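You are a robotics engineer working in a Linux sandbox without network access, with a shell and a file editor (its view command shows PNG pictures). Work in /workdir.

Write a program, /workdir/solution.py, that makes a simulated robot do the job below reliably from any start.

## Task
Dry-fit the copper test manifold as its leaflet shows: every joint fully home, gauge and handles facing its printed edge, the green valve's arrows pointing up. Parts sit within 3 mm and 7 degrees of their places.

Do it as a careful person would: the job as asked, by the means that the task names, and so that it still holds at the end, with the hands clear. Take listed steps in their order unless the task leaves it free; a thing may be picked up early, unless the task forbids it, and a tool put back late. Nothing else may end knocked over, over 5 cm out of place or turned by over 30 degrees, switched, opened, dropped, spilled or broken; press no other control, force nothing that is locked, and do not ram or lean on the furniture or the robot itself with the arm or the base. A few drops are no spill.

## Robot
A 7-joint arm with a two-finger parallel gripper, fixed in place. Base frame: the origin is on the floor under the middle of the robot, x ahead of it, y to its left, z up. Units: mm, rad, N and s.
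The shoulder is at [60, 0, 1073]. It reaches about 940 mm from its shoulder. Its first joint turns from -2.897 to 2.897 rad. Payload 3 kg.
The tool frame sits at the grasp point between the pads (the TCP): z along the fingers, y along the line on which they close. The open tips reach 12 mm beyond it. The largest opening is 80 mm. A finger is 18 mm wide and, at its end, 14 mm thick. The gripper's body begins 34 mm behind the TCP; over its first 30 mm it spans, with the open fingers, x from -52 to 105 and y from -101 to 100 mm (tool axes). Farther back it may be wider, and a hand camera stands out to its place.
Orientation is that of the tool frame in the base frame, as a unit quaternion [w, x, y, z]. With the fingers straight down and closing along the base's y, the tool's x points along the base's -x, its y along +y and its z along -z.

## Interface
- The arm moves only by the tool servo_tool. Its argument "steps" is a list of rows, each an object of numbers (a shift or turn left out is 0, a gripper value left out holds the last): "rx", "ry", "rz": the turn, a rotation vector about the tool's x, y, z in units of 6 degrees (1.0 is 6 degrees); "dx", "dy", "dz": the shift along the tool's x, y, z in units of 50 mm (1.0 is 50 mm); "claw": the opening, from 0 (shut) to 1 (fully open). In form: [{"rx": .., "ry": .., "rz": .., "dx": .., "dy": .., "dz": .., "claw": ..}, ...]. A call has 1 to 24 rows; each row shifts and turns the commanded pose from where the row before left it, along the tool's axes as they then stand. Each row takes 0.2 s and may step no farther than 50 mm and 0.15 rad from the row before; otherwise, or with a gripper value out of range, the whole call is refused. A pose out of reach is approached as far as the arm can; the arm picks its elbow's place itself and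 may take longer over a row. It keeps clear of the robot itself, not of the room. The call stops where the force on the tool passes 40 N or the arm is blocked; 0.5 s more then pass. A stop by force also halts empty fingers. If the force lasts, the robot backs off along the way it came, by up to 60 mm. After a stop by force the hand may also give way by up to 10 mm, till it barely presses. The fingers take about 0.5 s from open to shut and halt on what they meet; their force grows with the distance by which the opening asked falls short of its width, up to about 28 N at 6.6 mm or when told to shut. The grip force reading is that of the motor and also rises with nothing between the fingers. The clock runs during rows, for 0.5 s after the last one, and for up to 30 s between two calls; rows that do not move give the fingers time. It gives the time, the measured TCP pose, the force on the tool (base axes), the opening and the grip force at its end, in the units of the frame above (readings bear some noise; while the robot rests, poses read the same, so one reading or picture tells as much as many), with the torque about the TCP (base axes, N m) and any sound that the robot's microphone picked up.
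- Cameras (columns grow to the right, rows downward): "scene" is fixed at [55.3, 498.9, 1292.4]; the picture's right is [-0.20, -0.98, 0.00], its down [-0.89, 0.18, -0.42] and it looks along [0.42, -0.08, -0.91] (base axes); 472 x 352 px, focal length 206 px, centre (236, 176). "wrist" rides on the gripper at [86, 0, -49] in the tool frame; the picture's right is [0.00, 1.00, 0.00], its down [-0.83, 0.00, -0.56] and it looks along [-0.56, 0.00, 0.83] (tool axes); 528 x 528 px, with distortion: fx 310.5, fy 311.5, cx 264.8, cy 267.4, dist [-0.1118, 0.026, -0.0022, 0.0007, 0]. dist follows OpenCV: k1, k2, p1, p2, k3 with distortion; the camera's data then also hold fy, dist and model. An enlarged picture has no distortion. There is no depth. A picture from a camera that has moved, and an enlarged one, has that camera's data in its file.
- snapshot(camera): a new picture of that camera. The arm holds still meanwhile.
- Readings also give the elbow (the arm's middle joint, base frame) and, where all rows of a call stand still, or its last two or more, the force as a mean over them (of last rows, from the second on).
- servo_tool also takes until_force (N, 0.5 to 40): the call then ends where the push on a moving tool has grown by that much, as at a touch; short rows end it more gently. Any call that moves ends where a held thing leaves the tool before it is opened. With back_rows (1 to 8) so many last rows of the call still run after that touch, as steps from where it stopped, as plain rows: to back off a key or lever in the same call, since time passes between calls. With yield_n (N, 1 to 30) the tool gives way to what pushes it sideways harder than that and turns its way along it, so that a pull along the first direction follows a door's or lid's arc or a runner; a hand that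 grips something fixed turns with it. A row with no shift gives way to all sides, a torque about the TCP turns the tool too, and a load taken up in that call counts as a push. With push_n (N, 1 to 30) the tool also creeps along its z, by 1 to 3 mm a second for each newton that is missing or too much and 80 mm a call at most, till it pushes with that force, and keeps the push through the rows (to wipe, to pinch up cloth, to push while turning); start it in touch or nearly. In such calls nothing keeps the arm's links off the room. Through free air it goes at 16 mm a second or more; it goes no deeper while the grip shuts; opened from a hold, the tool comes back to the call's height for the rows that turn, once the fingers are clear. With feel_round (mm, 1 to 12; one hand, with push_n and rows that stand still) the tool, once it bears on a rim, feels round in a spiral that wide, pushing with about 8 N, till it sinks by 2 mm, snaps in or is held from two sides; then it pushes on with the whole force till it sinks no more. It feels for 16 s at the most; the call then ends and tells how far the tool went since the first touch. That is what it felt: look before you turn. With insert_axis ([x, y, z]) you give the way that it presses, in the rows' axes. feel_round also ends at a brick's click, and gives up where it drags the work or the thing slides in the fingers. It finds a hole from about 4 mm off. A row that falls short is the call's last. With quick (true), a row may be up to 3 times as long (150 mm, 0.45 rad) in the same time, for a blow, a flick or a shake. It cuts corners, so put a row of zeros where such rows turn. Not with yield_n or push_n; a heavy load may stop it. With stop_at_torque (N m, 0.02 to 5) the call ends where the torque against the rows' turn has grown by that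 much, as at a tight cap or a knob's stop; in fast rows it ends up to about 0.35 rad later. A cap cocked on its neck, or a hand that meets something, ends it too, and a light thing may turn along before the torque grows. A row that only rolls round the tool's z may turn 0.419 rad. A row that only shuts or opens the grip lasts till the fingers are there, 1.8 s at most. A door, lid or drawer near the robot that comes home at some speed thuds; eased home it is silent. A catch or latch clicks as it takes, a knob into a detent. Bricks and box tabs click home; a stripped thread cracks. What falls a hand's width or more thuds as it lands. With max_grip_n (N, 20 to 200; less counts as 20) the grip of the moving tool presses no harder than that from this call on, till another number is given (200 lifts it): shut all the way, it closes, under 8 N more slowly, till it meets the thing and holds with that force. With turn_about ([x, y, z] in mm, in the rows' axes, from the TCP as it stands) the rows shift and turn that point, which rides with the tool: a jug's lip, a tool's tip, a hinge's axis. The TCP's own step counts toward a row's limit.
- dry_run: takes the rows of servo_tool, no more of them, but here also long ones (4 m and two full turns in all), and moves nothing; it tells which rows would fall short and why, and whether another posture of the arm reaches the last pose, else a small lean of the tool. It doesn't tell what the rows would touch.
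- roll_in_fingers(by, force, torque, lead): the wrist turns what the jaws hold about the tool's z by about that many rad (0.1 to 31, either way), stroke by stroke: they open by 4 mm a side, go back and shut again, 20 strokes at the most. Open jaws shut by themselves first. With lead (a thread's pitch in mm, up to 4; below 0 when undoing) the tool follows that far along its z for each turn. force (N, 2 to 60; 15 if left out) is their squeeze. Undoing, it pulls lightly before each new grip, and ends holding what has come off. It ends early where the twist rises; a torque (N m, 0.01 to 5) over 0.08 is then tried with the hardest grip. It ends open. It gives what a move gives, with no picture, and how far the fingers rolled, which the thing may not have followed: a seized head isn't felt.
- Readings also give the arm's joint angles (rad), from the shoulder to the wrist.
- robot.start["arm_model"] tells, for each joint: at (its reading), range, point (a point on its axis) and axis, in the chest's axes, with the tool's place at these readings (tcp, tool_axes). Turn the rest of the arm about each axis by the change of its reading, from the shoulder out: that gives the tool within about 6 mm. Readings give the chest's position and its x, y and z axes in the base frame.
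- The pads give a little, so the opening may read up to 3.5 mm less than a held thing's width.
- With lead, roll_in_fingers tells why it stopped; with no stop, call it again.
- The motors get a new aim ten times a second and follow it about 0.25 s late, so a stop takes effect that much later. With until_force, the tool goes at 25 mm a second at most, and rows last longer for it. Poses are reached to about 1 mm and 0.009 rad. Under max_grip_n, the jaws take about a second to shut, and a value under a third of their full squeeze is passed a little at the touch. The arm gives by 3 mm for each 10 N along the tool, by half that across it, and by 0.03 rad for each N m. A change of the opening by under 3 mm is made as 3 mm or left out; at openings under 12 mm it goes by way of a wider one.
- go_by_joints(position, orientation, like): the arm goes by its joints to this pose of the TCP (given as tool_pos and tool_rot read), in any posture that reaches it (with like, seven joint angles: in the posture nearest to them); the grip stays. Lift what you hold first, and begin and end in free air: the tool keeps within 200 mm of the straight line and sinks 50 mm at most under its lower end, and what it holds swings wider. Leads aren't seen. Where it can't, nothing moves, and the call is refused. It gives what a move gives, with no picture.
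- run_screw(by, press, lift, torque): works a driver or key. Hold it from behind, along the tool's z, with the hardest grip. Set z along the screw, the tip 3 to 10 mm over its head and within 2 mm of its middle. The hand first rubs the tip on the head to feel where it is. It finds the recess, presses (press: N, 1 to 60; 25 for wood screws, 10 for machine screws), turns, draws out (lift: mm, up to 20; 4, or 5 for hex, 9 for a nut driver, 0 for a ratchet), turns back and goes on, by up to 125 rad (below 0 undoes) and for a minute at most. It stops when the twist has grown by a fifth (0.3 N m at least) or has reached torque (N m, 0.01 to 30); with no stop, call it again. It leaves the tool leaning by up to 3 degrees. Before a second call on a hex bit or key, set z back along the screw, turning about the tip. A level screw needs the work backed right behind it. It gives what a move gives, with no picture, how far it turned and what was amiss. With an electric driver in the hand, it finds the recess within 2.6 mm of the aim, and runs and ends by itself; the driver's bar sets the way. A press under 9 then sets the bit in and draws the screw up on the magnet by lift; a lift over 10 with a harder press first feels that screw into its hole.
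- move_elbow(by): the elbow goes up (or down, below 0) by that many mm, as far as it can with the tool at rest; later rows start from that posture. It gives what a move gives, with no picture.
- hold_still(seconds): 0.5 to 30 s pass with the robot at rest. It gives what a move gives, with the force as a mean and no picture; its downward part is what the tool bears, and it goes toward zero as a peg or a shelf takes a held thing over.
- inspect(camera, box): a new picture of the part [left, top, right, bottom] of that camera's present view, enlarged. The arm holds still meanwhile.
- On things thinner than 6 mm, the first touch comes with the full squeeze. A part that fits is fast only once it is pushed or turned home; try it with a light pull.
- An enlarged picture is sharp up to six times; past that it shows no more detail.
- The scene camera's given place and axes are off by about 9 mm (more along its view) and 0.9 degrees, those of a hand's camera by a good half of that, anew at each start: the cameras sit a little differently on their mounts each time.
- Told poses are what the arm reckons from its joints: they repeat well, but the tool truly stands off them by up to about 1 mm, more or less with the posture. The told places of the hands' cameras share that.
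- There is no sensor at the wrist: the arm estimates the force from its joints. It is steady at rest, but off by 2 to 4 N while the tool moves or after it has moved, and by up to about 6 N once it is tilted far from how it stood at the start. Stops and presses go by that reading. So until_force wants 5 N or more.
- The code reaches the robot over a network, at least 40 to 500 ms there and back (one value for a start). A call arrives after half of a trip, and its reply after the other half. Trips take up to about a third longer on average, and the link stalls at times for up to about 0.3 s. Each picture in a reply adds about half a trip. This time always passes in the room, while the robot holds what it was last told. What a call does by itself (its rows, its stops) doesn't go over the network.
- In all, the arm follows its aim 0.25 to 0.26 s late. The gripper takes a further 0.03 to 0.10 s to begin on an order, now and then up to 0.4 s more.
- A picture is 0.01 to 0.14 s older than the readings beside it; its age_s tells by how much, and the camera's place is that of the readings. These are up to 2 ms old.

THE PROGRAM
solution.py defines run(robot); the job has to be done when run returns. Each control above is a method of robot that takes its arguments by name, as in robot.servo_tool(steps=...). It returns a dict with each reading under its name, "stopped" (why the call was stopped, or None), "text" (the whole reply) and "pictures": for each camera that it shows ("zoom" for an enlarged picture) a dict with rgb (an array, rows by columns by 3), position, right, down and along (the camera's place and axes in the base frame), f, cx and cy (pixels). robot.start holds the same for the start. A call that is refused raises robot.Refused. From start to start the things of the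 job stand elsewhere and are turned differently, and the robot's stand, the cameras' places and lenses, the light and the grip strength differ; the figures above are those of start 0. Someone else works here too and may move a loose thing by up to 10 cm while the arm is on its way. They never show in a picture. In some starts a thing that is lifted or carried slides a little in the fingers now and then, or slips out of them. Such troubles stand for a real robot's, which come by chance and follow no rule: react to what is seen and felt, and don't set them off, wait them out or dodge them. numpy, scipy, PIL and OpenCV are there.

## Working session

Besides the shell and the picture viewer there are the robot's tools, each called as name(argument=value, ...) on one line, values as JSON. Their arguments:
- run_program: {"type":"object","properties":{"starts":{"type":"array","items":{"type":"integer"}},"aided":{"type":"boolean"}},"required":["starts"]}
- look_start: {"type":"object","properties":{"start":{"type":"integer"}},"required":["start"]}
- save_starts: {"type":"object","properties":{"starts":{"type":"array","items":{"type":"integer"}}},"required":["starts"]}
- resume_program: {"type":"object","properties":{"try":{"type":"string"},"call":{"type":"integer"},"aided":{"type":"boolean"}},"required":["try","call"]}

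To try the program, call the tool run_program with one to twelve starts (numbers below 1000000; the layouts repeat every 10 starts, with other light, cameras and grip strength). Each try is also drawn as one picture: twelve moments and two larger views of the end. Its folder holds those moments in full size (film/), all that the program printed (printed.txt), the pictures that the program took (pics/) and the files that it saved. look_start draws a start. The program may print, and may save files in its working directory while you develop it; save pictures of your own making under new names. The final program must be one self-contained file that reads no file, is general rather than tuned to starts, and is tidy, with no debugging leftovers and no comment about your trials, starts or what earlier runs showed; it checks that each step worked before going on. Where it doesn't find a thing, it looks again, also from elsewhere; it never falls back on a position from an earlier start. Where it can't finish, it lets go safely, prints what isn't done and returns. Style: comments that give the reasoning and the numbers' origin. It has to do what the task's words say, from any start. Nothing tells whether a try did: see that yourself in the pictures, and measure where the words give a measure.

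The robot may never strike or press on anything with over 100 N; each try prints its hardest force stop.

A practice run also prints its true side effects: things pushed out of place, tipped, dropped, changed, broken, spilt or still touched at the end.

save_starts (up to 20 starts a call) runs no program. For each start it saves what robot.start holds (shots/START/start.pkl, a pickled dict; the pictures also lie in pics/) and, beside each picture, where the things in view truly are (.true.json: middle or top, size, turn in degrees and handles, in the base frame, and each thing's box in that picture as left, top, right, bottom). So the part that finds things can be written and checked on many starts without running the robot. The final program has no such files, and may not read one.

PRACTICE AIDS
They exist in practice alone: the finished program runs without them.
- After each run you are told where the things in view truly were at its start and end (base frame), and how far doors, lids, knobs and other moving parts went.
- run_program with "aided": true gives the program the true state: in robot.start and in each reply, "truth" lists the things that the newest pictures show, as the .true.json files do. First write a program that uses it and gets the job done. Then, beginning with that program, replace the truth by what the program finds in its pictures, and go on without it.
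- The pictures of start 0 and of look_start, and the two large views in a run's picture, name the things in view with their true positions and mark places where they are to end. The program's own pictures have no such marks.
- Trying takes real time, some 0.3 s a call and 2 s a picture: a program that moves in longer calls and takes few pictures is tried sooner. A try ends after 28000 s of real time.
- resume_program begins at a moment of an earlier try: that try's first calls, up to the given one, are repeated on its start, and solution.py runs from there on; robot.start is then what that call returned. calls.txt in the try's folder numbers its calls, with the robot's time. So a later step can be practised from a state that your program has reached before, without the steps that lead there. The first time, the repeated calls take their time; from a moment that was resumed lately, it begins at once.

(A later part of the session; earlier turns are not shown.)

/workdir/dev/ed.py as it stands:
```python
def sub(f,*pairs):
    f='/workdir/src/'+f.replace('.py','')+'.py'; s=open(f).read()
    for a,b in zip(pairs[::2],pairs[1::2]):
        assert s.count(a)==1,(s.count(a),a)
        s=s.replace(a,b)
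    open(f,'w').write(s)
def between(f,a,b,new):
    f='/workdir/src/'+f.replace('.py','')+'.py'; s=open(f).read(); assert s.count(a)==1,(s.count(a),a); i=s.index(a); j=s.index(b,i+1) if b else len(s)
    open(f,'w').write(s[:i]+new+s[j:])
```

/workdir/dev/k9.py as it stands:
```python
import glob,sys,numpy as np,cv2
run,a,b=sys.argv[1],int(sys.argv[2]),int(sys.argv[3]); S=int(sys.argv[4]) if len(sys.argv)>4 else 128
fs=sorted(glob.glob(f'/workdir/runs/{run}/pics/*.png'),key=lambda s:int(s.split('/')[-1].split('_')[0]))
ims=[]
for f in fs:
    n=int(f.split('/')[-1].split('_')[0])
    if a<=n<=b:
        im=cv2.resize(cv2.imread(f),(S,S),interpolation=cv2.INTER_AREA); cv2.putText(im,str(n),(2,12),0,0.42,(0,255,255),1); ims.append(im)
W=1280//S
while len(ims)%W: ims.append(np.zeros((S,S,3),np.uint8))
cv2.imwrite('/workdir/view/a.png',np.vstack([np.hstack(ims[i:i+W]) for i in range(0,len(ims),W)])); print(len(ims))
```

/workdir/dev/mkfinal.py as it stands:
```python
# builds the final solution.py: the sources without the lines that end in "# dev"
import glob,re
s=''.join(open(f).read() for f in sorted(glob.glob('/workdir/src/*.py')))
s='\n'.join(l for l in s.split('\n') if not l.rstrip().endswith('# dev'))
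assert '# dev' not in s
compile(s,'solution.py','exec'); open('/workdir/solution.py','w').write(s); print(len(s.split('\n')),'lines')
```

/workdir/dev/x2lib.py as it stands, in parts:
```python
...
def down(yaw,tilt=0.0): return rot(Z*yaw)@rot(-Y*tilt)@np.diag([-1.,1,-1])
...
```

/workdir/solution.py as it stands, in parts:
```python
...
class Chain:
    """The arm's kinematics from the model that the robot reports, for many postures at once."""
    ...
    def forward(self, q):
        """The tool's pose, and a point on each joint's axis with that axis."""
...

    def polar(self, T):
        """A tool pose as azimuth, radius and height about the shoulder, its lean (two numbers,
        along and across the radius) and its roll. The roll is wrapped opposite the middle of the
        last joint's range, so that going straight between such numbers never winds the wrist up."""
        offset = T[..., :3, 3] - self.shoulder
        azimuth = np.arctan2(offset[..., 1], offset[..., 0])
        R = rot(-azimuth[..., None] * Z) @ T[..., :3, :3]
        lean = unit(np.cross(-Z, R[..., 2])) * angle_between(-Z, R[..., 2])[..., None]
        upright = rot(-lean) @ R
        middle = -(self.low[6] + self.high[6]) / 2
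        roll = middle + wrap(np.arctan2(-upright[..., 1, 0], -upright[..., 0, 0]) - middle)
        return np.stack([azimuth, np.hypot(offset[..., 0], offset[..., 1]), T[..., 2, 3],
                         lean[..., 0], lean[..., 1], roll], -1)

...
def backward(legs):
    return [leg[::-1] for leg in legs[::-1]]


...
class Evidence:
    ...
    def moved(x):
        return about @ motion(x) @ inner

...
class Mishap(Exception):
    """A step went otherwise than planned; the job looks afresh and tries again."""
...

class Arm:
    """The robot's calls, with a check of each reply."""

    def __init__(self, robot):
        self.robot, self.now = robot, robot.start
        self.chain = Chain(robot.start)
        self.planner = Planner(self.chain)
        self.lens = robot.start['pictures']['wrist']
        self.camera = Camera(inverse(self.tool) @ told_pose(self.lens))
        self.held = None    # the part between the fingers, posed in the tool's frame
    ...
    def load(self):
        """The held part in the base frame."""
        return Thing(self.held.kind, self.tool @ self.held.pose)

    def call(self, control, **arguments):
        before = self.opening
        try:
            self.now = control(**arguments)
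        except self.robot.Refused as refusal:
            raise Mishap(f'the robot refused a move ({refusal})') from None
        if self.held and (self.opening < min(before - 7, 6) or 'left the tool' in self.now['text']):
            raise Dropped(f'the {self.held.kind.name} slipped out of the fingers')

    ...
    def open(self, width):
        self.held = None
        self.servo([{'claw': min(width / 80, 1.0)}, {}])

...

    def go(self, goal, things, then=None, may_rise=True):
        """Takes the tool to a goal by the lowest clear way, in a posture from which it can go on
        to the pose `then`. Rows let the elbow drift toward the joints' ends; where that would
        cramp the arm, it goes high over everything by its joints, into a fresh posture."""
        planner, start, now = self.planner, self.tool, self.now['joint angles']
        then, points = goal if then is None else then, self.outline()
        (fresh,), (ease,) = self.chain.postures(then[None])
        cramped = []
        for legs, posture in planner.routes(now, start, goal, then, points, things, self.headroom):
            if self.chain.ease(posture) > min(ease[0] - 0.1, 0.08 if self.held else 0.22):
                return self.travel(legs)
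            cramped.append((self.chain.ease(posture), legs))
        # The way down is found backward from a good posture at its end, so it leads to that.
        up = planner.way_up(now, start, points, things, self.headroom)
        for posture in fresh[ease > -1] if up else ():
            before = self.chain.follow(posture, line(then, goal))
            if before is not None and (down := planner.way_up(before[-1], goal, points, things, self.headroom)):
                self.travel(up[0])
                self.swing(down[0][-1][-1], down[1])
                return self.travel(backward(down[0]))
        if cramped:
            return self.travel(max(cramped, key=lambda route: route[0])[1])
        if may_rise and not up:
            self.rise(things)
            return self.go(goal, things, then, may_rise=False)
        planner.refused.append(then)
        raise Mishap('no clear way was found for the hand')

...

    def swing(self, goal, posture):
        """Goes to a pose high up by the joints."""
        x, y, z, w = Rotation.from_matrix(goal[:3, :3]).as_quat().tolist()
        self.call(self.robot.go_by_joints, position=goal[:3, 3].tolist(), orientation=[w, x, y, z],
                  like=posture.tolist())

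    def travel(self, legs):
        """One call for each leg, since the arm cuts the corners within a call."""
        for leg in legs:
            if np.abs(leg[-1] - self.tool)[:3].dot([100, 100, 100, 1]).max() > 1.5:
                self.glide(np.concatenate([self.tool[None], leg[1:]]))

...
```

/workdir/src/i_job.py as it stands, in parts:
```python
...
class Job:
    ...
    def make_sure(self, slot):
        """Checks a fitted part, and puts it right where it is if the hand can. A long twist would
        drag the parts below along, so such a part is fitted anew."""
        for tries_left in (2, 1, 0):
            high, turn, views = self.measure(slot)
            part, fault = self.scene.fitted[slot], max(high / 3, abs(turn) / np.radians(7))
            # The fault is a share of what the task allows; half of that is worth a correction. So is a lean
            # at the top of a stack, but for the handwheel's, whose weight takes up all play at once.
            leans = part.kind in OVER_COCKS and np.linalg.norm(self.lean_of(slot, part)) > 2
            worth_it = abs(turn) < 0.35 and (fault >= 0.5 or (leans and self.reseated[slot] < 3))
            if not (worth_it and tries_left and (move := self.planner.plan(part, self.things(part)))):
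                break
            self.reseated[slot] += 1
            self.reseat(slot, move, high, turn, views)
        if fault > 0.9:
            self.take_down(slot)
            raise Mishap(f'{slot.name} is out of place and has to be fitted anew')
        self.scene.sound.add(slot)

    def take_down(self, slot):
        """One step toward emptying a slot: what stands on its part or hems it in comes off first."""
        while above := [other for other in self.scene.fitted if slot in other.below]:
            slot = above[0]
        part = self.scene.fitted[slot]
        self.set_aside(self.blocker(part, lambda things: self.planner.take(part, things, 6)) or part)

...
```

```bash
cd /workdir; export OMP_NUM_THREADS=1 OPENBLAS_NUM_THREADS=1; grep -h "  reply" runs/0[234]*/log.txt | sed 's/^\[[^]]*\]//' | cut -c1-110 | sed 's/[-0-9.]\+/N/g' | sort | uniq -c | sort -rn | head -20
cat > dev/e1.py <<'EOF'
from ed import *
sub('d_arm','''    def polar(self, T):
''','''    def stages(self, a, b):
        """Five postures on the way from a to b, with the elbow opened as far as it takes to keep the
        tool from sagging. The wrist bends by as much, so that the fingers keep their direction."""
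        q = np.linspace(a, b, 7)[:, None] + np.outer(np.arange(0, 0.9, 0.03), [0, 0, 0, -1, 0, 1, 0])
        heights = self.forward(q.reshape(-1, 7))[0][:, 2, 3].reshape(7, -1)
        return q[range(7), np.minimum(heights, heights[[0, -1], 0].min()).argmax(1)][1:-1]

    def polar(self, T):
''')
sub('h_arm','''class Arm:
''','''class Refusal(Mishap):
    """The robot turned a call down, and nothing moved."""


class Arm:
''',
'''raise Mishap(f'the robot refused a move ({refusal})') from None''','''raise Refusal(f'the robot refused a move ({refusal})') from None''',
'''    def go(self, goal, things, then=None, may_rise=True):''','''    def go(self, goal, things, then=None, may_rise=True, may_swing=True):''',
'''        for posture in fresh[ease > -1] if up else ():''','''        for posture in fresh[ease > -1] if up and may_swing else ():''',
'''                self.swing(down[0][-1][-1], down[1])
                return self.travel(backward(down[0]))
''','''                if self.swing(down[0][-1][-1], down[1]):
                    return self.travel(backward(down[0]))
                return self.go(goal, things, then, may_rise=False, may_swing=False)
''')
between('h_arm','    def swing(self, goal, posture):','    def travel(self, legs):','''    def by_joints(self, goal, posture):
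        """Goes to a pose by the joints, if the robot finds a way; tells whether it did."""
        x, y, z, w = Rotation.from_matrix(goal[:3, :3]).as_quat().tolist()
        try:
            self.call(self.robot.go_by_joints, position=goal[:3, 3].tolist(), orientation=[w, x, y, z],
                      like=posture.tolist())
        except Refusal:
            log('refused', self.now['joint angles'], posture)  # dev
            return False
        if self.now['stopped']:
            raise Mishap(f"the arm was stopped on its way ({self.now['stopped']})")
        return True

    def swing(self, goal, posture):
        """Goes to a pose high up by the joints; tells whether it got there. Where the shoulder has to
        unwind, the tool would sag by more than the robot allows, and then it takes short stages."""
        if self.by_joints(goal, posture):
            return True
        stages = self.chain.stages(self.now['joint angles'], posture)
        return all(map(self.by_joints, [*self.chain.forward(stages)[0], goal], [*stages, posture]))

''')
EOF
cd dev; python e1.py; cd ..
python - <<'EOF'
import pickle,numpy as np
keep=pickle.load(open('/tmp/keep.pkl','rb'))
keep=[(a.round(3).tolist(),b.round(3).tolist()) for a,b in keep[:14]]
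open('/tmp/diag.py','w').write('''

KEEP=%r
def log(*a): print('   ',*[np.round(x,2) if not isinstance(x,str) else x for x in a])
def trace(*a): pass
def run(robot):
    np.set_printoptions(precision=2, suppress=True, linewidth=200)
    arm=Arm.__new__(Arm); arm.robot=robot; arm.now=robot.start; arm.chain=Chain(robot.start); arm.held=None
    def to(q):
        q=np.array(q); t=arm.now['t']; T=arm.chain.forward(q[None])[0][0]
        ok=arm.swing(T,q)
        print(ok, 'off',np.abs(np.array(arm.now['joint angles'])-q).max().round(2), np.linalg.norm((arm.tool-T)[:3,3]).round(1),'s',round(arm.now['t']-t,1),arm.now['stopped'],arm.opening)
    to([-0.06,-0.18,0,2.14,0,1.17,-0.14])
    for a,b in KEEP:
        to(a); to(b)
'''%keep)
EOF
cat src/*.py /tmp/diag.py > solution.py
```

```text
     17    reply stopped in row N: the held thing left the tool; the commanded pose is now the measured one stopped in
      7    reply stopped in row N: the held thing left the tool; the commanded pose is now the measured one heard: thu
      5    reply stopped in row N: the held thing left the tool; the commanded pose is now the measured one heard: th
      4    reply stopped in row N: the force on the tool passed its limit at N N (the readings are from after the sto
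      2    reply stopped in row N: the held thing left the tool; the commanded pose is now the measured one stopped i
      1    reply the held thing left the tool; the commanded pose is now the measured one heard: thud, thud
      1    reply None heard: thud
```

resume_program(try="051_start5129", call=500)

```text
start 5129: the program crashed; ended at 1123 s after 60 calls; force stops 0; side effects: none; picture: runs/053_start5129/film.png
truly, at the start (base frame, mm): short copper riser middle [534.0, 316.0, 774.0], turned 162.0 degrees; blue ball cock middle [390.0, 45.0, 760.0], turned -158.0 degrees; short copper riser middle [403.0, 177.0, 755.0], turned -33.0 degrees; manifold gauge middle [602.0, -24.0, 789.0], turned 124.0 degrees; medium copper riser middle [577.0, 360.0, 785.0], turned -82.0 degrees; wheel valve middle [319.0, -121.0, 757.0], turned 157.0 degrees; hose tail middle [341.0, 358.0, 755.0], turned 13.0 degrees; medium copper riser middle [569.0, 414.0, 785.0], turned -82.0 degrees; check valve middle [469.0, -26.0, 759.0], turned -2.0 degrees; short copper riser middle [313.0, 401.0, 755.0], turned -2.0 degrees; return bend middle [471.0, 587.0, 763.0], turned 149.0 degrees; long copper riser middle [561.0, 469.0, 821.0], turned -82.0 degrees; short copper riser middle [527.0, 32.0, 774.0], turned 89.0 degrees; blue ball cock middle [478.0, -330.0, 760.0], turned 95.0 degrees; short copper riser middle [591.0, 551.0, 755.0], turned -118.0 degrees; air silencer middle [685.0, 73.0, 755.0], turned -89.0 degrees
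truly, at the end (base frame, mm): short copper riser middle [560.0, 270.0, 797.0], turned -111.0 degrees; blue ball cock middle [550.0, 270.0, 834.0], turned -90.0 degrees; short copper riser middle [559.0, 270.0, 871.0], turned 14.0 degrees; manifold gauge middle [340.0, 671.0, 770.0], turned -22.0 degrees; medium copper riser middle [559.0, 195.0, 810.0], turned -84.0 degrees; wheel valve middle [535.0, 195.0, 856.0], turned -90.0 degrees; hose tail middle [341.0, 358.0, 755.0], turned 13.0 degrees; medium copper riser middle [560.0, 120.0, 809.0], turned -100.0 degrees; check valve middle [560.0, 120.0, 858.0], turned 152.0 degrees; short copper riser middle [690.0, 1.0, 738.0], turned 104.0 degrees; return bend middle [471.0, 587.0, 763.0], turned 149.0 degrees; long copper riser middle [560.0, 45.0, 845.0], turned 156.0 degrees; blue ball cock middle [551.0, -30.0, 834.0], turned -90.0 degrees; short copper riser middle [591.0, 551.0, 755.0], turned -118.0 degrees; air silencer middle [340.0, 550.0, 755.0], turned -143.0 degrees; manifold leaflet middle [825.0, 109.0, 863.0], turned -88.0 degrees
    refused [-0.98  0.52  2.14  2.2  -0.45  1.27 -1.23] [-0.06 -0.18  0.    2.14  0.    1.17 -0.14]
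True off 0.01 0.5 s 9.0 None 15.3
    refused [-0.06 -0.18  0.    2.14  0.    1.18 -0.14] [-2.32  0.85  2.02  2.22 -0.76  1.44  0.62]
True off 0.01 0.6 s 9.0 None 15.3
    refused [-2.32  0.86  2.02  2.22 -0.76  1.44  0.63] [ 1.67  0.04  0.    1.87 -0.    1.24  1.06]
True off 0.09 0.4 s 12.2 None 15.3
True off 0.06 0.3 s 4.0 None 15.3
True off 0.04 0.8 s 4.1 None 15.3
    refused [ 1.17 -0.32  0.04  2.18  0.01  1.28  0.06] [-1.78  0.54  1.72  1.82 -0.54  1.44 -2.32]
True off 0.02 0.4 s 10.2 None 15.3
True off 0.15 0.4 s 3.8 None 15.3
    refused [-0.24  0.07  0.15  1.92 -0.01  1.14 -0.72] [-1.4   0.66  1.81  1.92 -0.64  1.43 -0.94]
True off 0.01 0.6 s 8.1 None 15.3
True off 0.56 0.2 s 4.0 None 15.3
    refused [-0.68  0.    0.56  1.8   0.    1.34 -2.13] [ 0.96  0.82 -2.08  2.09  0.69  1.54 -1.88]
True off 0.03 1.0 s 9.6 None 15.3
    refused [ 0.99  0.79 -2.09  2.1   0.67  1.52 -1.87] [ 1.87  0.17  0.    1.57 -0.    1.4  -2.8 ]
True off 0.0 0.6 s 11.3 None 15.3
    refused [ 1.88  0.17 -0.    1.57  0.    1.4  -2.8 ] [-1.17  0.76  1.52  1.54 -0.76  1.56  0.24]
Traceback (most recent call last):
  File "solution.py", line 2833, in run
    to(a); to(b)
    ~~^^^
  File "solution.py", line 2829, in to
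    ok=arm.swing(T,q)
  File "solution.py", line 2012, in swing
    return all(map(self.by_joints, [*self.chain.forward(stages)[0], goal], [*stages, posture]))
  File "solution.py", line 2003, in by_joints
    raise Mishap(f"the arm was stopped on its way ({self.now['stopped']})")
<run_path>.Mishap: the arm was stopped on its way (the held thing left the tool; the commanded pose is now the measured one)
```

```bash
cd /workdir; cat > solution.py <<'EOF'
def run(robot):
    r = robot.snapshot(camera='scene')
    T = r['truth']; T = T['things'] if isinstance(T, dict) else T
    for t in T:
        if t['name'] in ('wheel valve', 'hose tail'):
            print({k: v for k, v in t.items() if k != 'box'})
EOF
export OMP_NUM_THREADS=1 OPENBLAS_NUM_THREADS=1; python dev/k9.py 050_start5122 350 645 116
```

```text
77
```

resume_program(try="050_start5122", call=641, aided=true)

```text
start 5122: the program ran to its end; ended at 1355 s after 1 calls; force stops 0; side effects: none; picture: runs/054_start5122/film.png
truly, at the start (base frame, mm): short copper riser middle [392.0, 9.0, 755.0], turned -14.0 degrees; blue ball cock middle [632.0, -172.0, 760.0], turned 94.0 degrees; short copper riser middle [686.0, 300.0, 755.0], turned -128.0 degrees; manifold gauge middle [420.0, -317.0, 788.0], turned -22.0 degrees; medium copper riser middle [606.0, 325.0, 785.0], turned -90.0 degrees; wheel valve middle [383.0, -408.0, 757.0], turned -88.0 degrees; hose tail middle [588.0, 20.0, 774.0], turned -98.0 degrees; medium copper riser middle [606.0, 380.0, 785.0], turned -90.0 degrees; check valve middle [381.0, -203.0, 759.0], turned -118.0 degrees; short copper riser middle [573.0, 473.0, 755.0], turned -72.0 degrees; return bend middle [455.0, 132.0, 763.0],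 turned -106.0 degrees; long copper riser middle [607.0, 435.0, 821.0], turned -90.0 degrees; short copper riser middle [640.0, 263.0, 755.0], turned -30.0 degrees; blue ball cock middle [693.0, -332.0, 760.0], turned 57.0 degrees; short copper riser middle [520.0, 404.0, 773.0], turned 77.0 degrees; air silencer middle [539.0, -257.0, 773.0], turned 93.0 degrees
truly, at the end (base frame, mm): blue ball cock middle [551.0, 170.0, 834.0], turned -90.0 degrees; short copper riser middle [559.0, 170.0, 871.0], turned -8.0 degrees; manifold gauge middle [559.0, 170.0, 918.0], turned -90.0 degrees; medium copper riser middle [559.0, 95.0, 810.0], turned -73.0 degrees; wheel valve middle [533.0, 95.0, 864.0], turned -90.0 degrees; hose tail middle [409.0, 200.0, 755.0], turned -141.0 degrees; medium copper riser middle [560.0, 20.0, 809.0], turned -111.0 degrees; check valve middle [560.0, 20.0, 858.0], turned 62.0 degrees; short copper riser middle [560.0, 20.0, 894.0], turned -152.0 degrees; return bend middle [560.0, -17.0, 934.0], turned -90.0 degrees; blue ball cock middle [551.0, -130.0, 834.0], turned -90.0 degrees; manifold leaflet middle [847.0, 51.0, 863.0], turned -91.0 degrees; pipe board middle [511.0, 381.0, 747.0], turned -90.0 degrees; fittings board middle [490.0, -306.0, 747.0], turned -93.0 degrees
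{'name': 'wheel valve', 'centre': [533.0, 95.0, 864.0], 'size': [51.0, 73.0, 56.0], 'yaw': -90.0, 'tilt': 6, 'foot_top_z': [832.0, 896.0]}
{'name': 'hose tail', 'centre': [409.0, 200.0, 755.0], 'size': [23.0, 20.0, 50.0], 'yaw': -141.0, 'tilt': 0, 'foot_top_z': [730.0, 780.0]}
```

View /workdir/view/a.png

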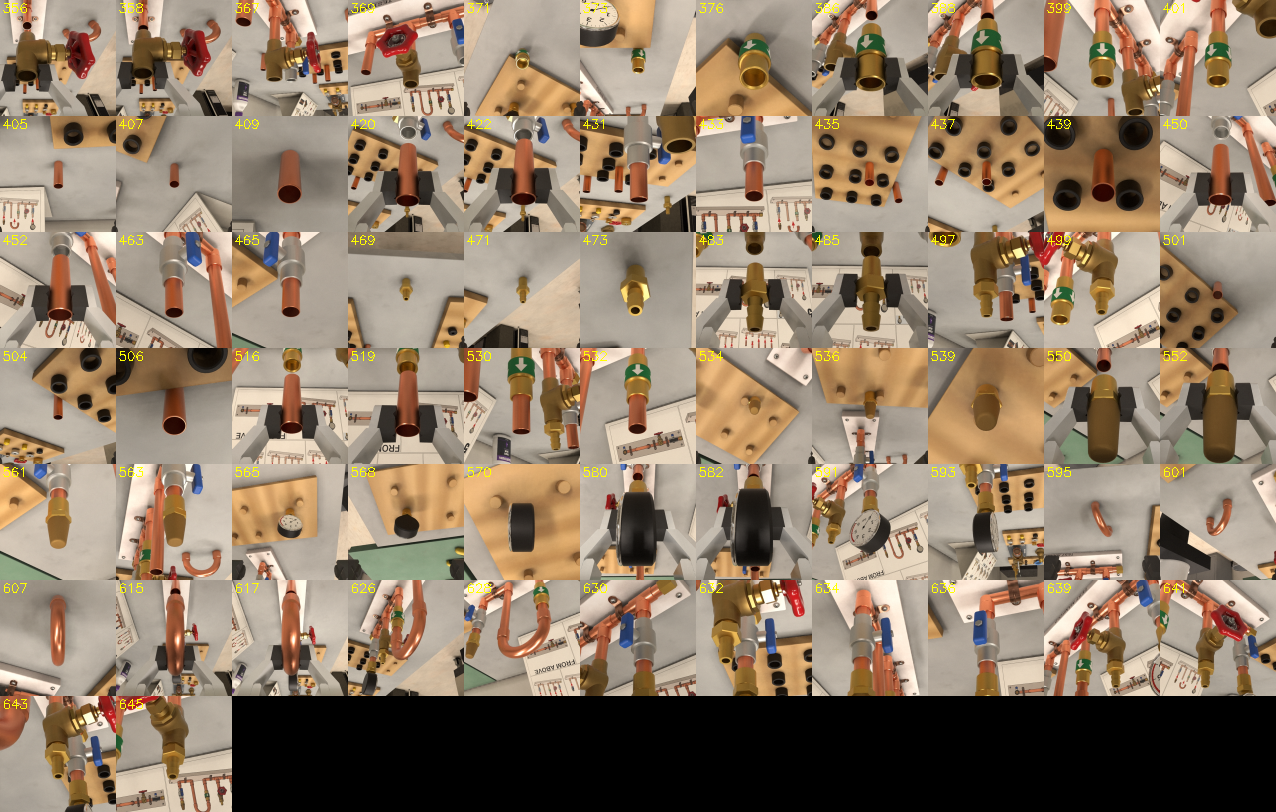

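```bash
cd /workdir; python - <<'EOF'
import glob,re
c=[l.split() for l in open('runs/050_start5122/calls.txt') if l[0].isdigit()]
ins=[(int(x[0]),x[1]) for x in c if x[3] in('inspect','snapshot')]
p=sorted(int(f.split('/')[-1].split('_')[0]) for f in glob.glob('runs/050_start5122/pics/*.png') if not f.split('/')[-1].startswith('000'))
print(len(c),len(ins),len(p))
for a,b in zip(ins,p):
    if 355<b<402 or 480<b<500 or 626<b<780: print(b,'->',a,end='; ')
EOF
```

```text
795 200 200
356 -> (312, '689.9'); 358 -> (314, '692.6'); 367 -> (323, '707.7'); 369 -> (325, '712.3'); 371 -> (327, '717.5'); 373 -> (329, '723.5'); 376 -> (331, '730.6'); 386 -> (341, '753.8'); 388 -> (343, '756.0'); 399 -> (353, '774.5'); 401 -> (355, '779.9'); 483 -> (434, '936.3'); 485 -> (436, '938.5'); 497 -> (447, '960.1'); 499 -> (449, '965.7'); 628 -> (574, '1219.9'); 630 -> (576, '1223.6'); 632 -> (578, '1229.2'); 634 -> (580, '1233.2'); 636 -> (582, '1237.6'); 639 -> (584, '1241.6'); 641 -> (586, '1246.3'); 643 -> (588, '1253.4'); 645 -> (590, '1257.8'); 647 -> (592, '1261.5'); 653 -> (598, '1272.6'); 658 -> (603, '1280.3'); 666 -> (611, '1293.8'); 668 -> (613, '1300.0'); 670 -> (615, '1306.3'); 685 -> (629, '1330.8'); 687 -> (631, '1336.5'); 689 -> (633, '1339.8'); 703 -> (647, '1362.8'); 705 -> (649, '1368.8'); 707 -> (651, '1373.4'); 710 -> (653, '1378.0'); 712 -> (655, '1384.3'); 718 -> (661, '1395.6'); 724 -> (667, '1405.4'); 732 -> (675, '1420.8'); 736 -> (679, '1428.9'); 740 -> (683, '1435.7'); 745 -> (688, '1446.2'); 751 -> (693, '1457.9'); 760 -> (702, '1474.2'); 762 -> (704, '1476.6'); 772 -> (714, '1493.1'); 774 -> (716, '1497.5'); 777 -> (719, '1502.3'); 
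```

resume_program(try="050_start5122", call=586, aided=true)

```text
start 5122: the program ran to its end; ended at 1247 s after 1 calls; force stops 0; side effects: none; picture: runs/055_start5122/film.png
truly, at the start (base frame, mm): short copper riser middle [392.0, 9.0, 755.0], turned -14.0 degrees; blue ball cock middle [632.0, -172.0, 760.0], turned 94.0 degrees; short copper riser middle [686.0, 300.0, 755.0], turned -128.0 degrees; manifold gauge middle [420.0, -317.0, 788.0], turned -22.0 degrees; medium copper riser middle [606.0, 325.0, 785.0], turned -90.0 degrees; wheel valve middle [383.0, -408.0, 757.0], turned -88.0 degrees; hose tail middle [588.0, 20.0, 774.0], turned -98.0 degrees; medium copper riser middle [606.0, 380.0, 785.0], turned -90.0 degrees; check valve middle [381.0, -203.0, 759.0], turned -118.0 degrees; short copper riser middle [573.0, 473.0, 755.0], turned -72.0 degrees; return bend middle [455.0, 132.0, 763.0], turned -106.0 degrees; long copper riser middle [607.0, 435.0, 821.0], turned -90.0 degrees; short copper riser middle [640.0, 263.0, 755.0], turned -30.0 degrees; blue ball cock middle [693.0, -332.0, 760.0], turned 57.0 degrees; short copper riser middle [520.0, 404.0, 773.0], turned 77.0 degrees; air silencer middle [539.0, -257.0, 773.0], turned 93.0 degrees
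truly, at the end (base frame, mm): blue ball cock middle [551.0, 170.0, 834.0], turned -90.0 degrees; short copper riser middle [559.0, 170.0, 871.0], turned -8.0 degrees; manifold gauge middle [559.0, 170.0, 918.0], turned -90.0 degrees; medium copper riser middle [560.0, 95.0, 810.0], turned -57.0 degrees; wheel valve middle [535.0, 92.0, 856.0], turned -82.0 degrees; hose tail middle [557.0, 95.0, 892.0], turned -178.0 degrees; medium copper riser middle [560.0, 20.0, 809.0], turned -111.0 degrees; check valve middle [560.0, 20.0, 858.0], turned 62.0 degrees; short copper riser middle [560.0, 20.0, 894.0], turned -152.0 degrees; return bend middle [560.0, -17.0, 934.0], turned -90.0 degrees; long copper riser middle [560.0, -55.0, 845.0], turned -165.0 degrees; manifold leaflet middle [847.0, 51.0, 863.0], turned -91.0 degrees; pipe board middle [511.0, 381.0, 747.0], turned -90.0 degrees; fittings board middle [490.0, -306.0, 747.0], turned -93.0 degrees
{'name': 'wheel valve', 'centre': [535.0, 92.0, 856.0], 'size': [51.0, 73.0, 56.0], 'yaw': -82.0, 'tilt': 2, 'foot_top_z': [827.0, 886.0]}
{'name': 'hose tail', 'centre': [557.0, 95.0, 892.0], 'size': [23.0, 20.0, 50.0], 'yaw': -178.0, 'tilt': 2, 'foot_top_z': [867.0, 917.0]}
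```

```bash
cd /workdir; python - <<'EOF'
import cv2,numpy as np
ims=[]
for n in (367,369,497,499,639,641,653,666):
    im=cv2.imread(f'runs/050_start5122/pics/{n}_zoom.png'); im=cv2.resize(im,(320,320),interpolation=cv2.INTER_AREA)[::-1,::-1].copy()
    cv2.putText(im,str(n),(4,18),0,0.6,(0,255,255),2); ims.append(im)
cv2.imwrite('view/a.png',np.vstack([np.hstack(ims[:4]),np.hstack(ims[4:])]))
EOF
cat dev/k12.py; grep -n "def on_joint" -A32 src/*.py
```

```text
from dlib import *
import dlib
cv2.setNumThreads(1)
def replay(name,like):
    r=Run(like); in_tool=r.states[min(r.states)]['in_tool']; cam=Camera(in_tool)
    files=sorted((g for g in glob.glob(f'/workdir/runs/{name}/pics/*.png') if '/000_' not in g),key=lambda g:int(g.split('/')[-1].split('_')[0]))
    pads=[cam.take(loadpic(f[:-4],None),o) for f,o in zip(files[:2],(24,80))]; views=[]
    for f in files[2:]:
        if 'zoom' in f: break
        views.append(cam.take(loadpic(f[:-4],None),80))
    views=views[:18]
    cam.cast=cam.cast+bench_tint(views[:3]); man=find_manifold(views[:3]) or find_manifold(views[:7]); cam.cast=cam.cast+bench_tint(views)
    return Scene(calibrate(cam,man,views,pads)),views
if __name__=='__main__':
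  for a in sys.argv[1:]:
    name,like=(a.split(':')*2)[:2]
    sc,views=replay(name,like); sc.find_furniture(views); M=sc.manifold.pose
    for t in sc.furniture[:2]:
        o=[polish(Thing(t.kind,t.pose@pose(rot(Z*a))),views,sc.things(t),FLAT,(2,1)).merit for a in (0,np.pi)]
        print(name,t.kind.name,sc.local(t.pose[:3,3]).round(1),round(np.degrees(heading((inverse(M)@t.pose)[:3,0]))),np.round(o,3),flush=True)
src/f_scene.py:157:def on_joint(part, views, known):
src/f_scene.py-158-    """How a fitted part really sits: it may stand high in its joint, or be turned any way."""
src/f_scene.py-159-    kind = part.kind
src/f_scene.py-160-    sheets = [Evidence(view.around(part.centre, kind.shape.reach * 1.6 + 10, 1.2), known) for view in views]
src/f_scene.py-161-    turns = np.eye(3) if kind is BEND else any_heading(500)
src/f_scene.py-162-    guesses = pose(turns @ part.pose[:3, :3], part.pose[:3, 3] + np.outer(RANDOM.uniform(-8, JOINT, 500), Z))
src/f_scene.py-163-    found, _ = search(kind, sheets, guesses, free=[0.5, 0.5, 1, 0.2, 0.2, 1])
src/f_scene.py-164-    options = [polish(Thing(kind, T), views, known, SEATED, (2, 1.2, 0.6)) for T in (part.pose, found)]
src/f_scene.py-165-    scores = [support(option, sheets) * option.merit for option in options]
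src/f_scene.py-166-    log('   options', scores, [o.merit for o in options])  # dev
src/f_scene.py-167-    seen = options[int(scores[1] > 1.05 * scores[0])]
src/f_scene.py-168-    if kind is GAUGE and dial_vote(seen, views, known) < 0:
src/f_scene.py-169-        return polish(Thing(kind, seen.pose @ kind.flip(Z)), views, known, SEATED, (2, 1.2, 0.6))
src/f_scene.py-170-    return seen
src/f_scene.py-171-
src/f_scene.py-172-
src/f_scene.py-173-class Scene:
src/f_scene.py-174-    """What is known of the bench: the manifold, the furniture round it, and the parts."""
src/f_scene.py-175-
src/f_scene.py-176-    def __init__(self, manifold):
src/f_scene.py-177-        self.manifold, self.furniture, self.loose, self.fitted = manifold, [], [], {}
src/f_scene.py-178-        self.sound = set()                  # the slots whose parts were right when last looked at
src/f_scene.py-179-        self.places = np.zeros((0, 3))      # points of the bench top, well inside its edges
src/f_scene.py-180-
src/f_scene.py-181-    @property
src/f_scene.py-182-    def bench(self):
src/f_scene.py-183-        return self.manifold.pose[2, 3]
src/f_scene.py-184-
src/f_scene.py-185-    def things(self, *without):
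src/f_scene.py-186-        things = [self.manifold, *self.furniture, *self.fitted.values(), *self.loose]
src/f_scene.py-187-        return [thing for thing in things if thing not in without]
src/f_scene.py-188-
src/f_scene.py-189-    def forget(self, part):
```

View /workdir/view/a.png

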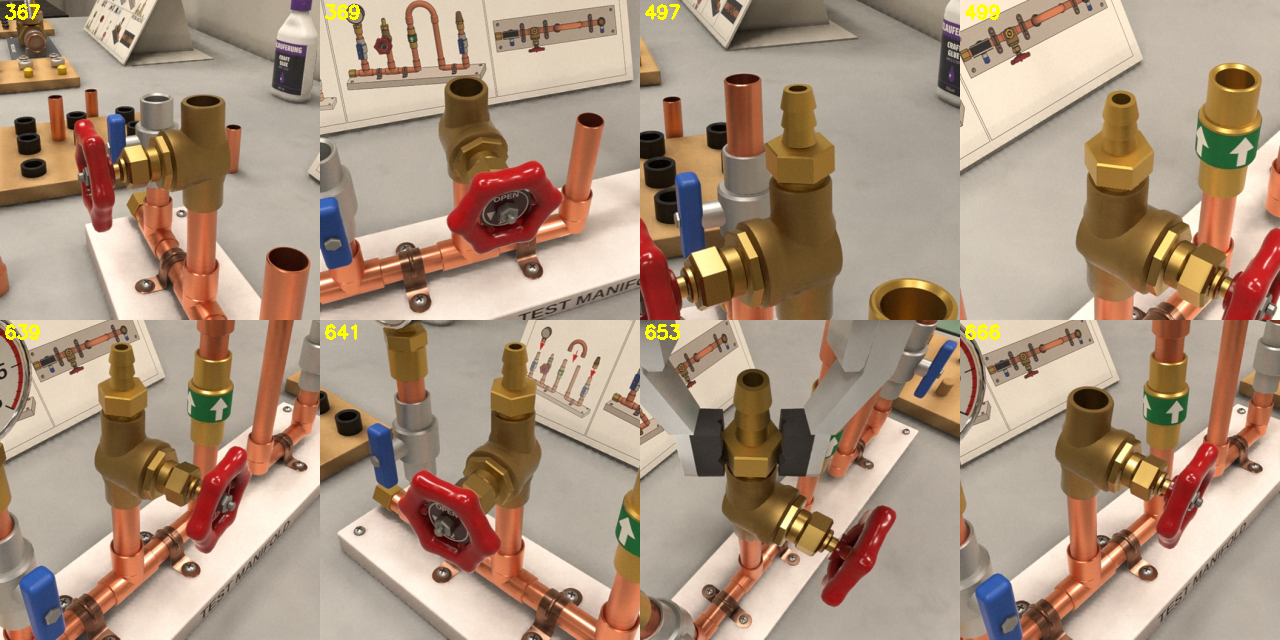

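```bash
cd /workdir; cat > dev/e1.py <<'EOF'
from ed import *
sub('i_job','''        if fault > 0.9:
            self.take_down(slot)
''','''        # The measure may be off by a degree or so. That margin is given up only after several corrections.
        if fault > (0.65 if self.reseated[slot] < 4 else 0.9):
            self.reseated[slot] += 1
            self.take_down(slot)
''')
EOF
cd dev; python e1.py; cd ..; python dev/mkfinal.py && python dev/lint.py; wc -l solution.py; grep -n "^# ------" solution.py; sed -n 1,60p solution.py
```

```text
2782 lines
long lines []
unused def run
[]
2781 solution.py
21:# ----------------------------------------------------------------------------- geometry
292:# ----------------------------------------------------------------------------- models
519:# ----------------------------------------------------------------------------- pictures
765:# ----------------------------------------------------------------------------- arm
923:# ----------------------------------------------------------------------------- finding things
1135:# ----------------------------------------------------------------------------- the scene
1489:# ----------------------------------------------------------------------------- planning
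1832:# ----------------------------------------------------------------------------- moving
2023:# ----------------------------------------------------------------------------- the job
"""Dry-fits the copper test manifold as its leaflet shows.

Every part is modelled as a few coloured solids. The hand camera is calibrated on the manifold;
parts are then sought by their colours and placed by laying their models' edges on the pictures.
The slots are filled in the leaflet's order, one move at a time: look at the part afresh, choose
a grip and a way that are clear, measure how it sits in the fingers, push it home by touch, and
check it from the side. A part that lies, or is the wrong way up, is first turned on the bench.
After any mishap the program looks again and carries on from what it sees.
"""

from collections import Counter, namedtuple
from functools import lru_cache
from itertools import product

import cv2
import numpy as np
from scipy import ndimage
from scipy.spatial import cKDTree
from scipy.spatial.transform import Rotation

# ----------------------------------------------------------------------------- geometry
# A pose is a 4 x 4 matrix; lengths are in mm and angles in rad.

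X, Y, Z = np.eye(3)
CUBE = np.array([[x, y, z] for x in (-1, 1) for y in (-1, 1) for z in (-1, 1)], float)


def unit(v):
    v = np.asarray(v, float)
    return v / np.maximum(np.linalg.norm(v, axis=-1, keepdims=True), 1e-12)


def rot(vector):
    return Rotation.from_rotvec(np.array(vector, float)).as_matrix()


def rotvec(R):
    return Rotation.from_matrix(R).as_rotvec()


def pose(R=np.eye(3), p=(0, 0, 0)):
    R, p = np.asarray(R, float), np.asarray(p, float)
    T = np.zeros(np.broadcast_shapes(R.shape[:-2], p.shape[:-1]) + (4, 4))
    T[..., :3, :3], T[..., :3, 3], T[..., 3, 3] = R, p, 1
    return T


def inverse(T):
    Rt = np.swapaxes(T[..., :3, :3], -1, -2)
    return pose(Rt, -(Rt @ T[..., :3, 3:])[..., 0])


def apply(T, points):
    return np.asarray(points, float) @ np.swapaxes(T[..., :3, :3], -1, -2) + (
        T[:3, 3] if T.ndim == 2 else T[..., None, :3, 3])


def shifted(T, by):
    return pose(T[..., :3, :3], T[..., :3, 3] + by)
```

```bash
cd /workdir; grep -v "# dev$" src/b_models.py
```

```text
# ----------------------------------------------------------------------------- models
# Sizes were measured on the things themselves, in pictures rectified to a millimetre grid.
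# A part's frame has its origin at the foot of its axis, z up as it is fitted, and its handle
# or face toward -y.

GREY, COPPER, BRASS, BLUE, RED, GREEN, BLACK, WOOD, TAN, PAPER, LIGHT, DARK, ANY = range(13)
JOINT = 18.0        # how deep every pipe goes into its socket


def round_z(z0, z1, r, colour, x=0.0, y=0.0, r1=None, **more):
    return Cone((x, y, z0), (x, y, z1), r, r if r1 is None else r1, colour, **more)


def round_y(y0, y1, r, colour, z, **more):
    return Cone((0, y0, z), (0, y1, z), r, r, colour, **more)


def socket(mouth, floor, colour, r=10.5, x=0.0, chamfered=True):
    """A socket shows two circles at its mouth: the outside, and the 16 mm bore or its chamfer."""
    rims = [(0.015, r - 0.1), (0, 9.2)] if chamfered else [(0, r), (0, 8.1)]
    return round_z(mouth, floor, r, colour, x, rims=rims, bore=8.1)


NUT = dict(rims=[], sides=False)    # a hexagon's outline depends on how it's turned


class Site:
    """A stretch of a part, from a to b, that the pads can close on, `width` apart: along `across`,
    or from any side if that is None. `cost` ranks it against the part's other sites."""

    def __init__(self, a, b, width, cost=0.0, across=None):
        self.a, self.b = (Z * end if np.isscalar(end) else np.array(end, float) for end in (a, b))
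        self.width, self.cost, self.across = width, cost, across


class Kind:
    """One kind of thing. `mark` is the colour to seek it by; `spins` says that a turn about its
    axis makes no difference; `twin` is the half turn after which it looks and works the same.
    `heft` is its weight against the wheel valve's, and `back` the side to lay it on."""

    def __init__(self, name, solids, mark, sites=(), spins=False, twin=None, heft=0.15, back=-Y, slouch=0.0,
                 droop=0.0):
        self.name, self.shape, self.mark, self.sites, self.spins = name, Shape(solids), mark, sites, spins
        self.heft, self.balance = heft, np.vstack([s.surface(3) for s in solids]).mean(0)
        self.height = self.shape.skin(3)[:, 2].max()
        self.same = [np.eye(4)] + ([] if twin is None else [self.flip(twin)])
        self.standing = rot(X * slouch)     # how it stands on a flat top
        rolls = rot(np.outer(range(4 if spins else 1), Z) * np.pi / 2)
        self.lying = rot(np.cross(Z, back) * (np.pi / 2 + droop)) @ rolls
        self.probes = spread_out(self.shape.skin(5), 48)    # they stand in for it in quick checks

    def flip(self, axis):
        middle = Z * self.height / 2
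        return pose(rot(np.pi * axis), middle - rot(np.pi * axis) @ middle)


class Thing:
    """A thing of some kind at a pose in the base frame; `merit` (0 to 1) is how well it matched
    the pictures in which it was found."""

    def __init__(self, kind, where, merit=1.0):
        self.kind, self.pose, self.merit = kind, where, merit

    @property
    def centre(self):
        return apply(self.pose, self.kind.shape.centre)

    @property
    def lies(self):
        return abs(self.pose[2, 2]) < 0.7

    def skin(self, pitch):
        return apply(self.pose, self.kind.shape.skin(pitch))

    def distance(self, points):
        return gap(np.asarray(points), [self], np.inf)


def gap(points, things, within=20):
    """How far each point is from the nearest of these things; it's right up to `within`, at least."""
    xyz = np.ascontiguousarray(points.reshape(-1, 3).T, np.float32)
    least, low, high = np.full(xyz.shape[1], np.inf, np.float32), xyz.min(1), xyz.max(1)
    for thing in things:
        if np.linalg.norm(np.clip(thing.centre, low, high) - thing.centre) < thing.kind.shape.reach + within:
            into = np.float32(inverse(thing.pose))
            np.minimum(least, thing.kind.shape.gap(into[:3, :3] @ xyz + into[:3, 3:]), out=least)
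    return least.reshape(points.shape[:-1])


def end_to_end(length):
    """The last resort for a part that lies tight along something."""
    return Site((-7, 0, length / 2), (7, 0, length / 2), length, 2.5, across=Z)


def riser(name, length):
    tube = round_z(0, length, 7.95, COPPER, rims=[(0, 7.95), (1, 7.95), (0, 7.0), (1, 7.0)])
    sites = [Site(max(length - 45, length / 2 - 10), length, 16)]
    sites += [Site(length / 2 - 15, length - 30, 16, 0.3)] if length > 100 else []
    sites += [end_to_end(length)] if length < 80 else []
    return Kind(name, [tube], COPPER, sites, spins=True, twin=Y)


def arch(degrees):
    """Points on the middle line of the return bend."""
    turn = np.radians(degrees)
    return np.stack([37.5 * np.cos(turn), 0 * turn, 18.9 + 37.5 * np.sin(turn)], -1)


def handwheel():
    """The middle line of the red wheel's rim, which has six lobes."""
    turn = np.linspace(0, 2 * np.pi, 85)
    radius = 19.2 + 2.0 * np.cos(6 * turn) + 0.8 * np.cos(12 * turn)
    return np.column_stack([radius * np.cos(turn), 0 * turn - 55.5, 28 + radius * np.sin(turn)])


SHORT, MEDIUM, LONG = riser('short riser', 50), riser('medium riser', 75), riser('long riser', 147)
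COCK = Kind('ball cock', [
    socket(0, 20, GREY), socket(60, 40, GREY), round_z(19.2, 40.8, 14, GREY),
    round_y(-13, -23, 6, GREY, 30, rims=[]), Box((-6.4, -31.9, 9), (6.4, -22.1, 51), BLUE, r=2.9)], BLUE,
    [Site(42, 60, 21, 0.2), Site(18, 42, 28), end_to_end(60)]
    # Across body and handle; a cock that lies rests on its handle, 13 degrees off level.
    + [Site((0, -9, 18), (0, -9, 42), 46.5, 0.6 + abs(tilt), across=rot(Z * tilt) @ Y) for tilt in (0, 0.22, -0.22)],
    twin=Y, heft=0.5)
WHEEL = Kind('wheel valve', [
    socket(0, 20, BRASS, 10.2, chamfered=False), socket(56, 36, BRASS, 10.2, chamfered=False),
    round_y(12, 8, 10, BRASS, 28, **NUT), round_y(8, -13, 14, BRASS, 28, rims=[]),
    round_y(-13, -21.4, 14.6, BRASS, 28, rims=[]), round_y(-21, -24.5, 13, BRASS, 28, **NUT),
    round_y(-24, -30, 8.4, BRASS, 28, rims=[]), round_y(-30, -41, 9.7, BRASS, 28, **NUT),
    round_y(-41, -47, 3.5, BRASS, 28, **NUT), round_y(-46.5, -51, 6.6, RED, 28, rims=[(0, 6.6)]),
    round_y(-51.5, -57.5, 18, ANY, 28, **NUT), Tube(handwheel(), 4.4, RED)], RED,
    [Site(44, 56, 21), Site((0, 6, 28), (0, -20, 28), 28.5, 0.2), end_to_end(56)]
    + [Site(*handwheel()[[i - 5, i + 5]], 9, 1.2, across=Y) for i in range(0, 84, 7)], twin=Y, heft=1.0, slouch=0.05)
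CHECK = Kind('check valve', [
    socket(0, 20, BRASS), socket(58, 38, BRASS), round_z(18.7, 20, 13, BRASS, **NUT),
    round_z(20, 38, 13.25, GREEN), round_z(38, 39.3, 13, BRASS, **NUT)], GREEN,
    [Site(40, 58, 21, 0.2), Site(0, 18, 21, 0.2), Site(18, 40, 26), end_to_end(58)], spins=True, heft=0.4)
TAIL = Kind('hose tail', [
    round_z(0, 21, 7.9, BRASS, rims=[(0, 7.9)]), round_z(21, 31, 10.8, BRASS, **NUT),
    round_z(31, 50, 5.4, BRASS, rims=[(1, 4.7), (1, 3.0)])], BRASS,
    [Site(21, 31, 22), Site(31, 50, 11, 0.5), Site(0, 21, 16, 0.8), end_to_end(50)], spins=True)
SILENCER = Kind('silencer', [
    socket(0, 18, BRASS), round_z(18, 25, 11.8, BRASS, **NUT),
    round_z(25, 50.5, 11, TAN, r1=7, rims=[(1, 6.7)])], BRASS,
    [Site(18, 25, 24), Site(0, 18, 21, 0.8), end_to_end(51)], spins=True)
GAUGE = Kind('gauge', [
    socket(0, 18, BRASS), round_z(18, 25, 11.8, BRASS, **NUT), round_z(25, 31, 7, BRASS, **NUT),
    round_y(-10, 10.2, 24.9, BLACK, 54.8), round_y(10, 10.3, 24.5, DARK, 54.8, **NUT),
    round_y(-11.5, -10, 24.5, LIGHT, 54.8, rims=[(0, 23.4)], sides=False)], BLACK,
    [Site(48, 72, 22, across=Y), Site((0, -10, 55), (0, 10, 55), 50, 0.4), Site(0, 18, 21, 1.0)], heft=0.5, back=Y)
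BEND = Kind('return bend', [
    Tube(arch(np.linspace(0, 180, 48)), 8.25, COPPER),
    *(round_z(0, 17.3, 10.1, COPPER, x, rims=[(0.02, 10.1), (1, 10.1), (0, 8.1)], bore=8.1)
      for x in (-37.5, 37.5))], COPPER,
    [Site(arch(t - 12), arch(t + 12), 16.5, cost) for t, cost in ((90, 0), (50, 0.8), (15, 1.0))]
    + [Site((37.5, 0, 0), (37.5, 0, 19), 20, 1.0)], twin=Z, droop=0.05)

# The manifold's frame lies on the bench under the middle socket: x runs from the capped end,
# and the printed edge is at -y.
SOCKETS = (-150.0, -75.0, 0.0, 75.0, 150.0)
MANIFOLD = Kind('manifold', [
    Box((-199.9, -44.8, -0.5), (199.9, 44.8, 17.8), GREY),
    Cone((-185, 0, 31), (0, 0, 31), 8.3, 8.3, COPPER, rims=[]),
    Cone((75, 0, 31), (150, 0, 31), 8.3, 8.3, COPPER, rims=[]),
    Cone((-202, 0, 31), (-184, 0, 31), 10, 10, BRASS, **NUT)]
    + [socket(59.6, 28, COPPER, 10, x, chamfered=False) for x in SOCKETS]
    + [Cone((x - 18.5, 0, 31), (x + 18.5, 0, 31), 9.8, 9.8, COPPER, rims=[]) for x in SOCKETS[:2]]
    + [Box((x - 7, -y, 18), (x + 7, y, z), ANY, sides=False)
       for x in (-112.5, -37.5, 112.5) for y, z in ((10, 42), (27, 24))]
    + [round_z(18, 21.5, 4.3, ANY, x, y, rims=[(0.3, 4.3)], sides=False)
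       for x in (-188, 188) for y in (-33, 33)], COPPER)


def pegs(*places):
    return [round_z(18, 34, 7, TAN, x, y, rims=[(1, 7)]) for x, y in places]


PIPE_BOARD = Kind('pipe board', [Box((-82.5, -125, 0), (82.5, 125, 18), WOOD)] + pegs((-37.5, -90), (37.5, -90))
                  + [round_z(18, 33.5, 12, BLACK, x, y, rims=[(1, 12)], bore=8.5)
                     for x in (-55, 0, 55) for y in (-25, 35, 95)], WOOD)
FITTINGS_BOARD = Kind('fittings board', [Box((-85, -135, 0), (85, 135, 18), WOOD)] + pegs(
    (-39.5, 99), (45, 100), (-44, 30.5), (41, 35), (-45, -84), (40, -94.5)), WOOD)
# An A3 sheet that leans back by 30 degrees.
LEAFLET = Kind('leaflet', [Box((-210, 0, 5), (210, 3, 303), PAPER, pose(rot(-X * np.pi / 6)))], PAPER)


class Slot:
    """A place in the assembly. It stands on other slots, or on a socket given by its number."""

    def __init__(self, kind, *on):
        self.kind, self.below = kind, [slot for slot in on if isinstance(slot, Slot)]
        self.columns = [slot.columns[0] for slot in self.below] or list(on)
        # The sockets' mouths are 60 mm above the bench.
        self.foot = max([slot.foot + slot.kind.height for slot in self.below], default=60) - JOINT
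        along = np.array([SOCKETS[column - 1] for column in self.columns])
        self.pose, self.joints = pose(p=(along.mean(), 0, self.foot)), along - along.mean()
        self.name = f"the {kind.name} over socket {' and '.join(map(str, self.columns))}"


def leaflet_steps():
    """The slots in the leaflet's order. Within a step the low parts come first, so that the hand
    doesn't have to work beside a tall one."""
    r1, r5, r2, r3, r4 = Slot(SHORT, 1), Slot(SHORT, 5), Slot(MEDIUM, 2), Slot(MEDIUM, 3), Slot(LONG, 4)
    v1, v5, v2, v3 = Slot(COCK, r1), Slot(COCK, r5), Slot(WHEEL, r2), Slot(CHECK, r3)
    s1, s5, tail, s3 = Slot(SHORT, v1), Slot(SHORT, v5), Slot(TAIL, v2), Slot(SHORT, v3)
    return [r1, r5, r2, r3, r4, v1, v5, v2, v3, s1, s5, tail, s3,
            Slot(SILENCER, s5), Slot(GAUGE, s1), Slot(BEND, s3, r4)]


SLOTS = leaflet_steps()


def fingers(opening, pad=0.0):
    """The two fingers in the tool's frame, in slices, since they spread toward the palm."""
    half = opening / 2
    return [Box((-x - pad, side * (half - pad), z0 - pad), (x + pad, side * (half + y + pad), z1 + pad), ANY)
            for side in (1, -1)
            for x, y, z0, z1 in ((9, 14.5, -10, 12), (10.5, 20, -20, -10), (10.5, 26.5, -36, -20))]


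# The rest of the hand in the tool's frame: palm, motor box, camera, its bracket, wrist flange.
PALM = [Box((-22, -103, -55), (22, 110, -34), ANY), Box((-32, -103, -105), (32, 110, -55), ANY),
        Box((-52, -26, -100), (-30, 26, -42), ANY), Box((68, -19, -76), (106, 19, -34), ANY),
        Box((20, -9, -105), (80, 9, -55), ANY), round_z(-210, -105, 46, ANY),
        Box((-30, -90, -170), (30, 0, -105), ANY)]
PALM_FACE = Box((-22, -100, -45), (21, 100, -34), ANY)      # what the hand camera may show of it
```

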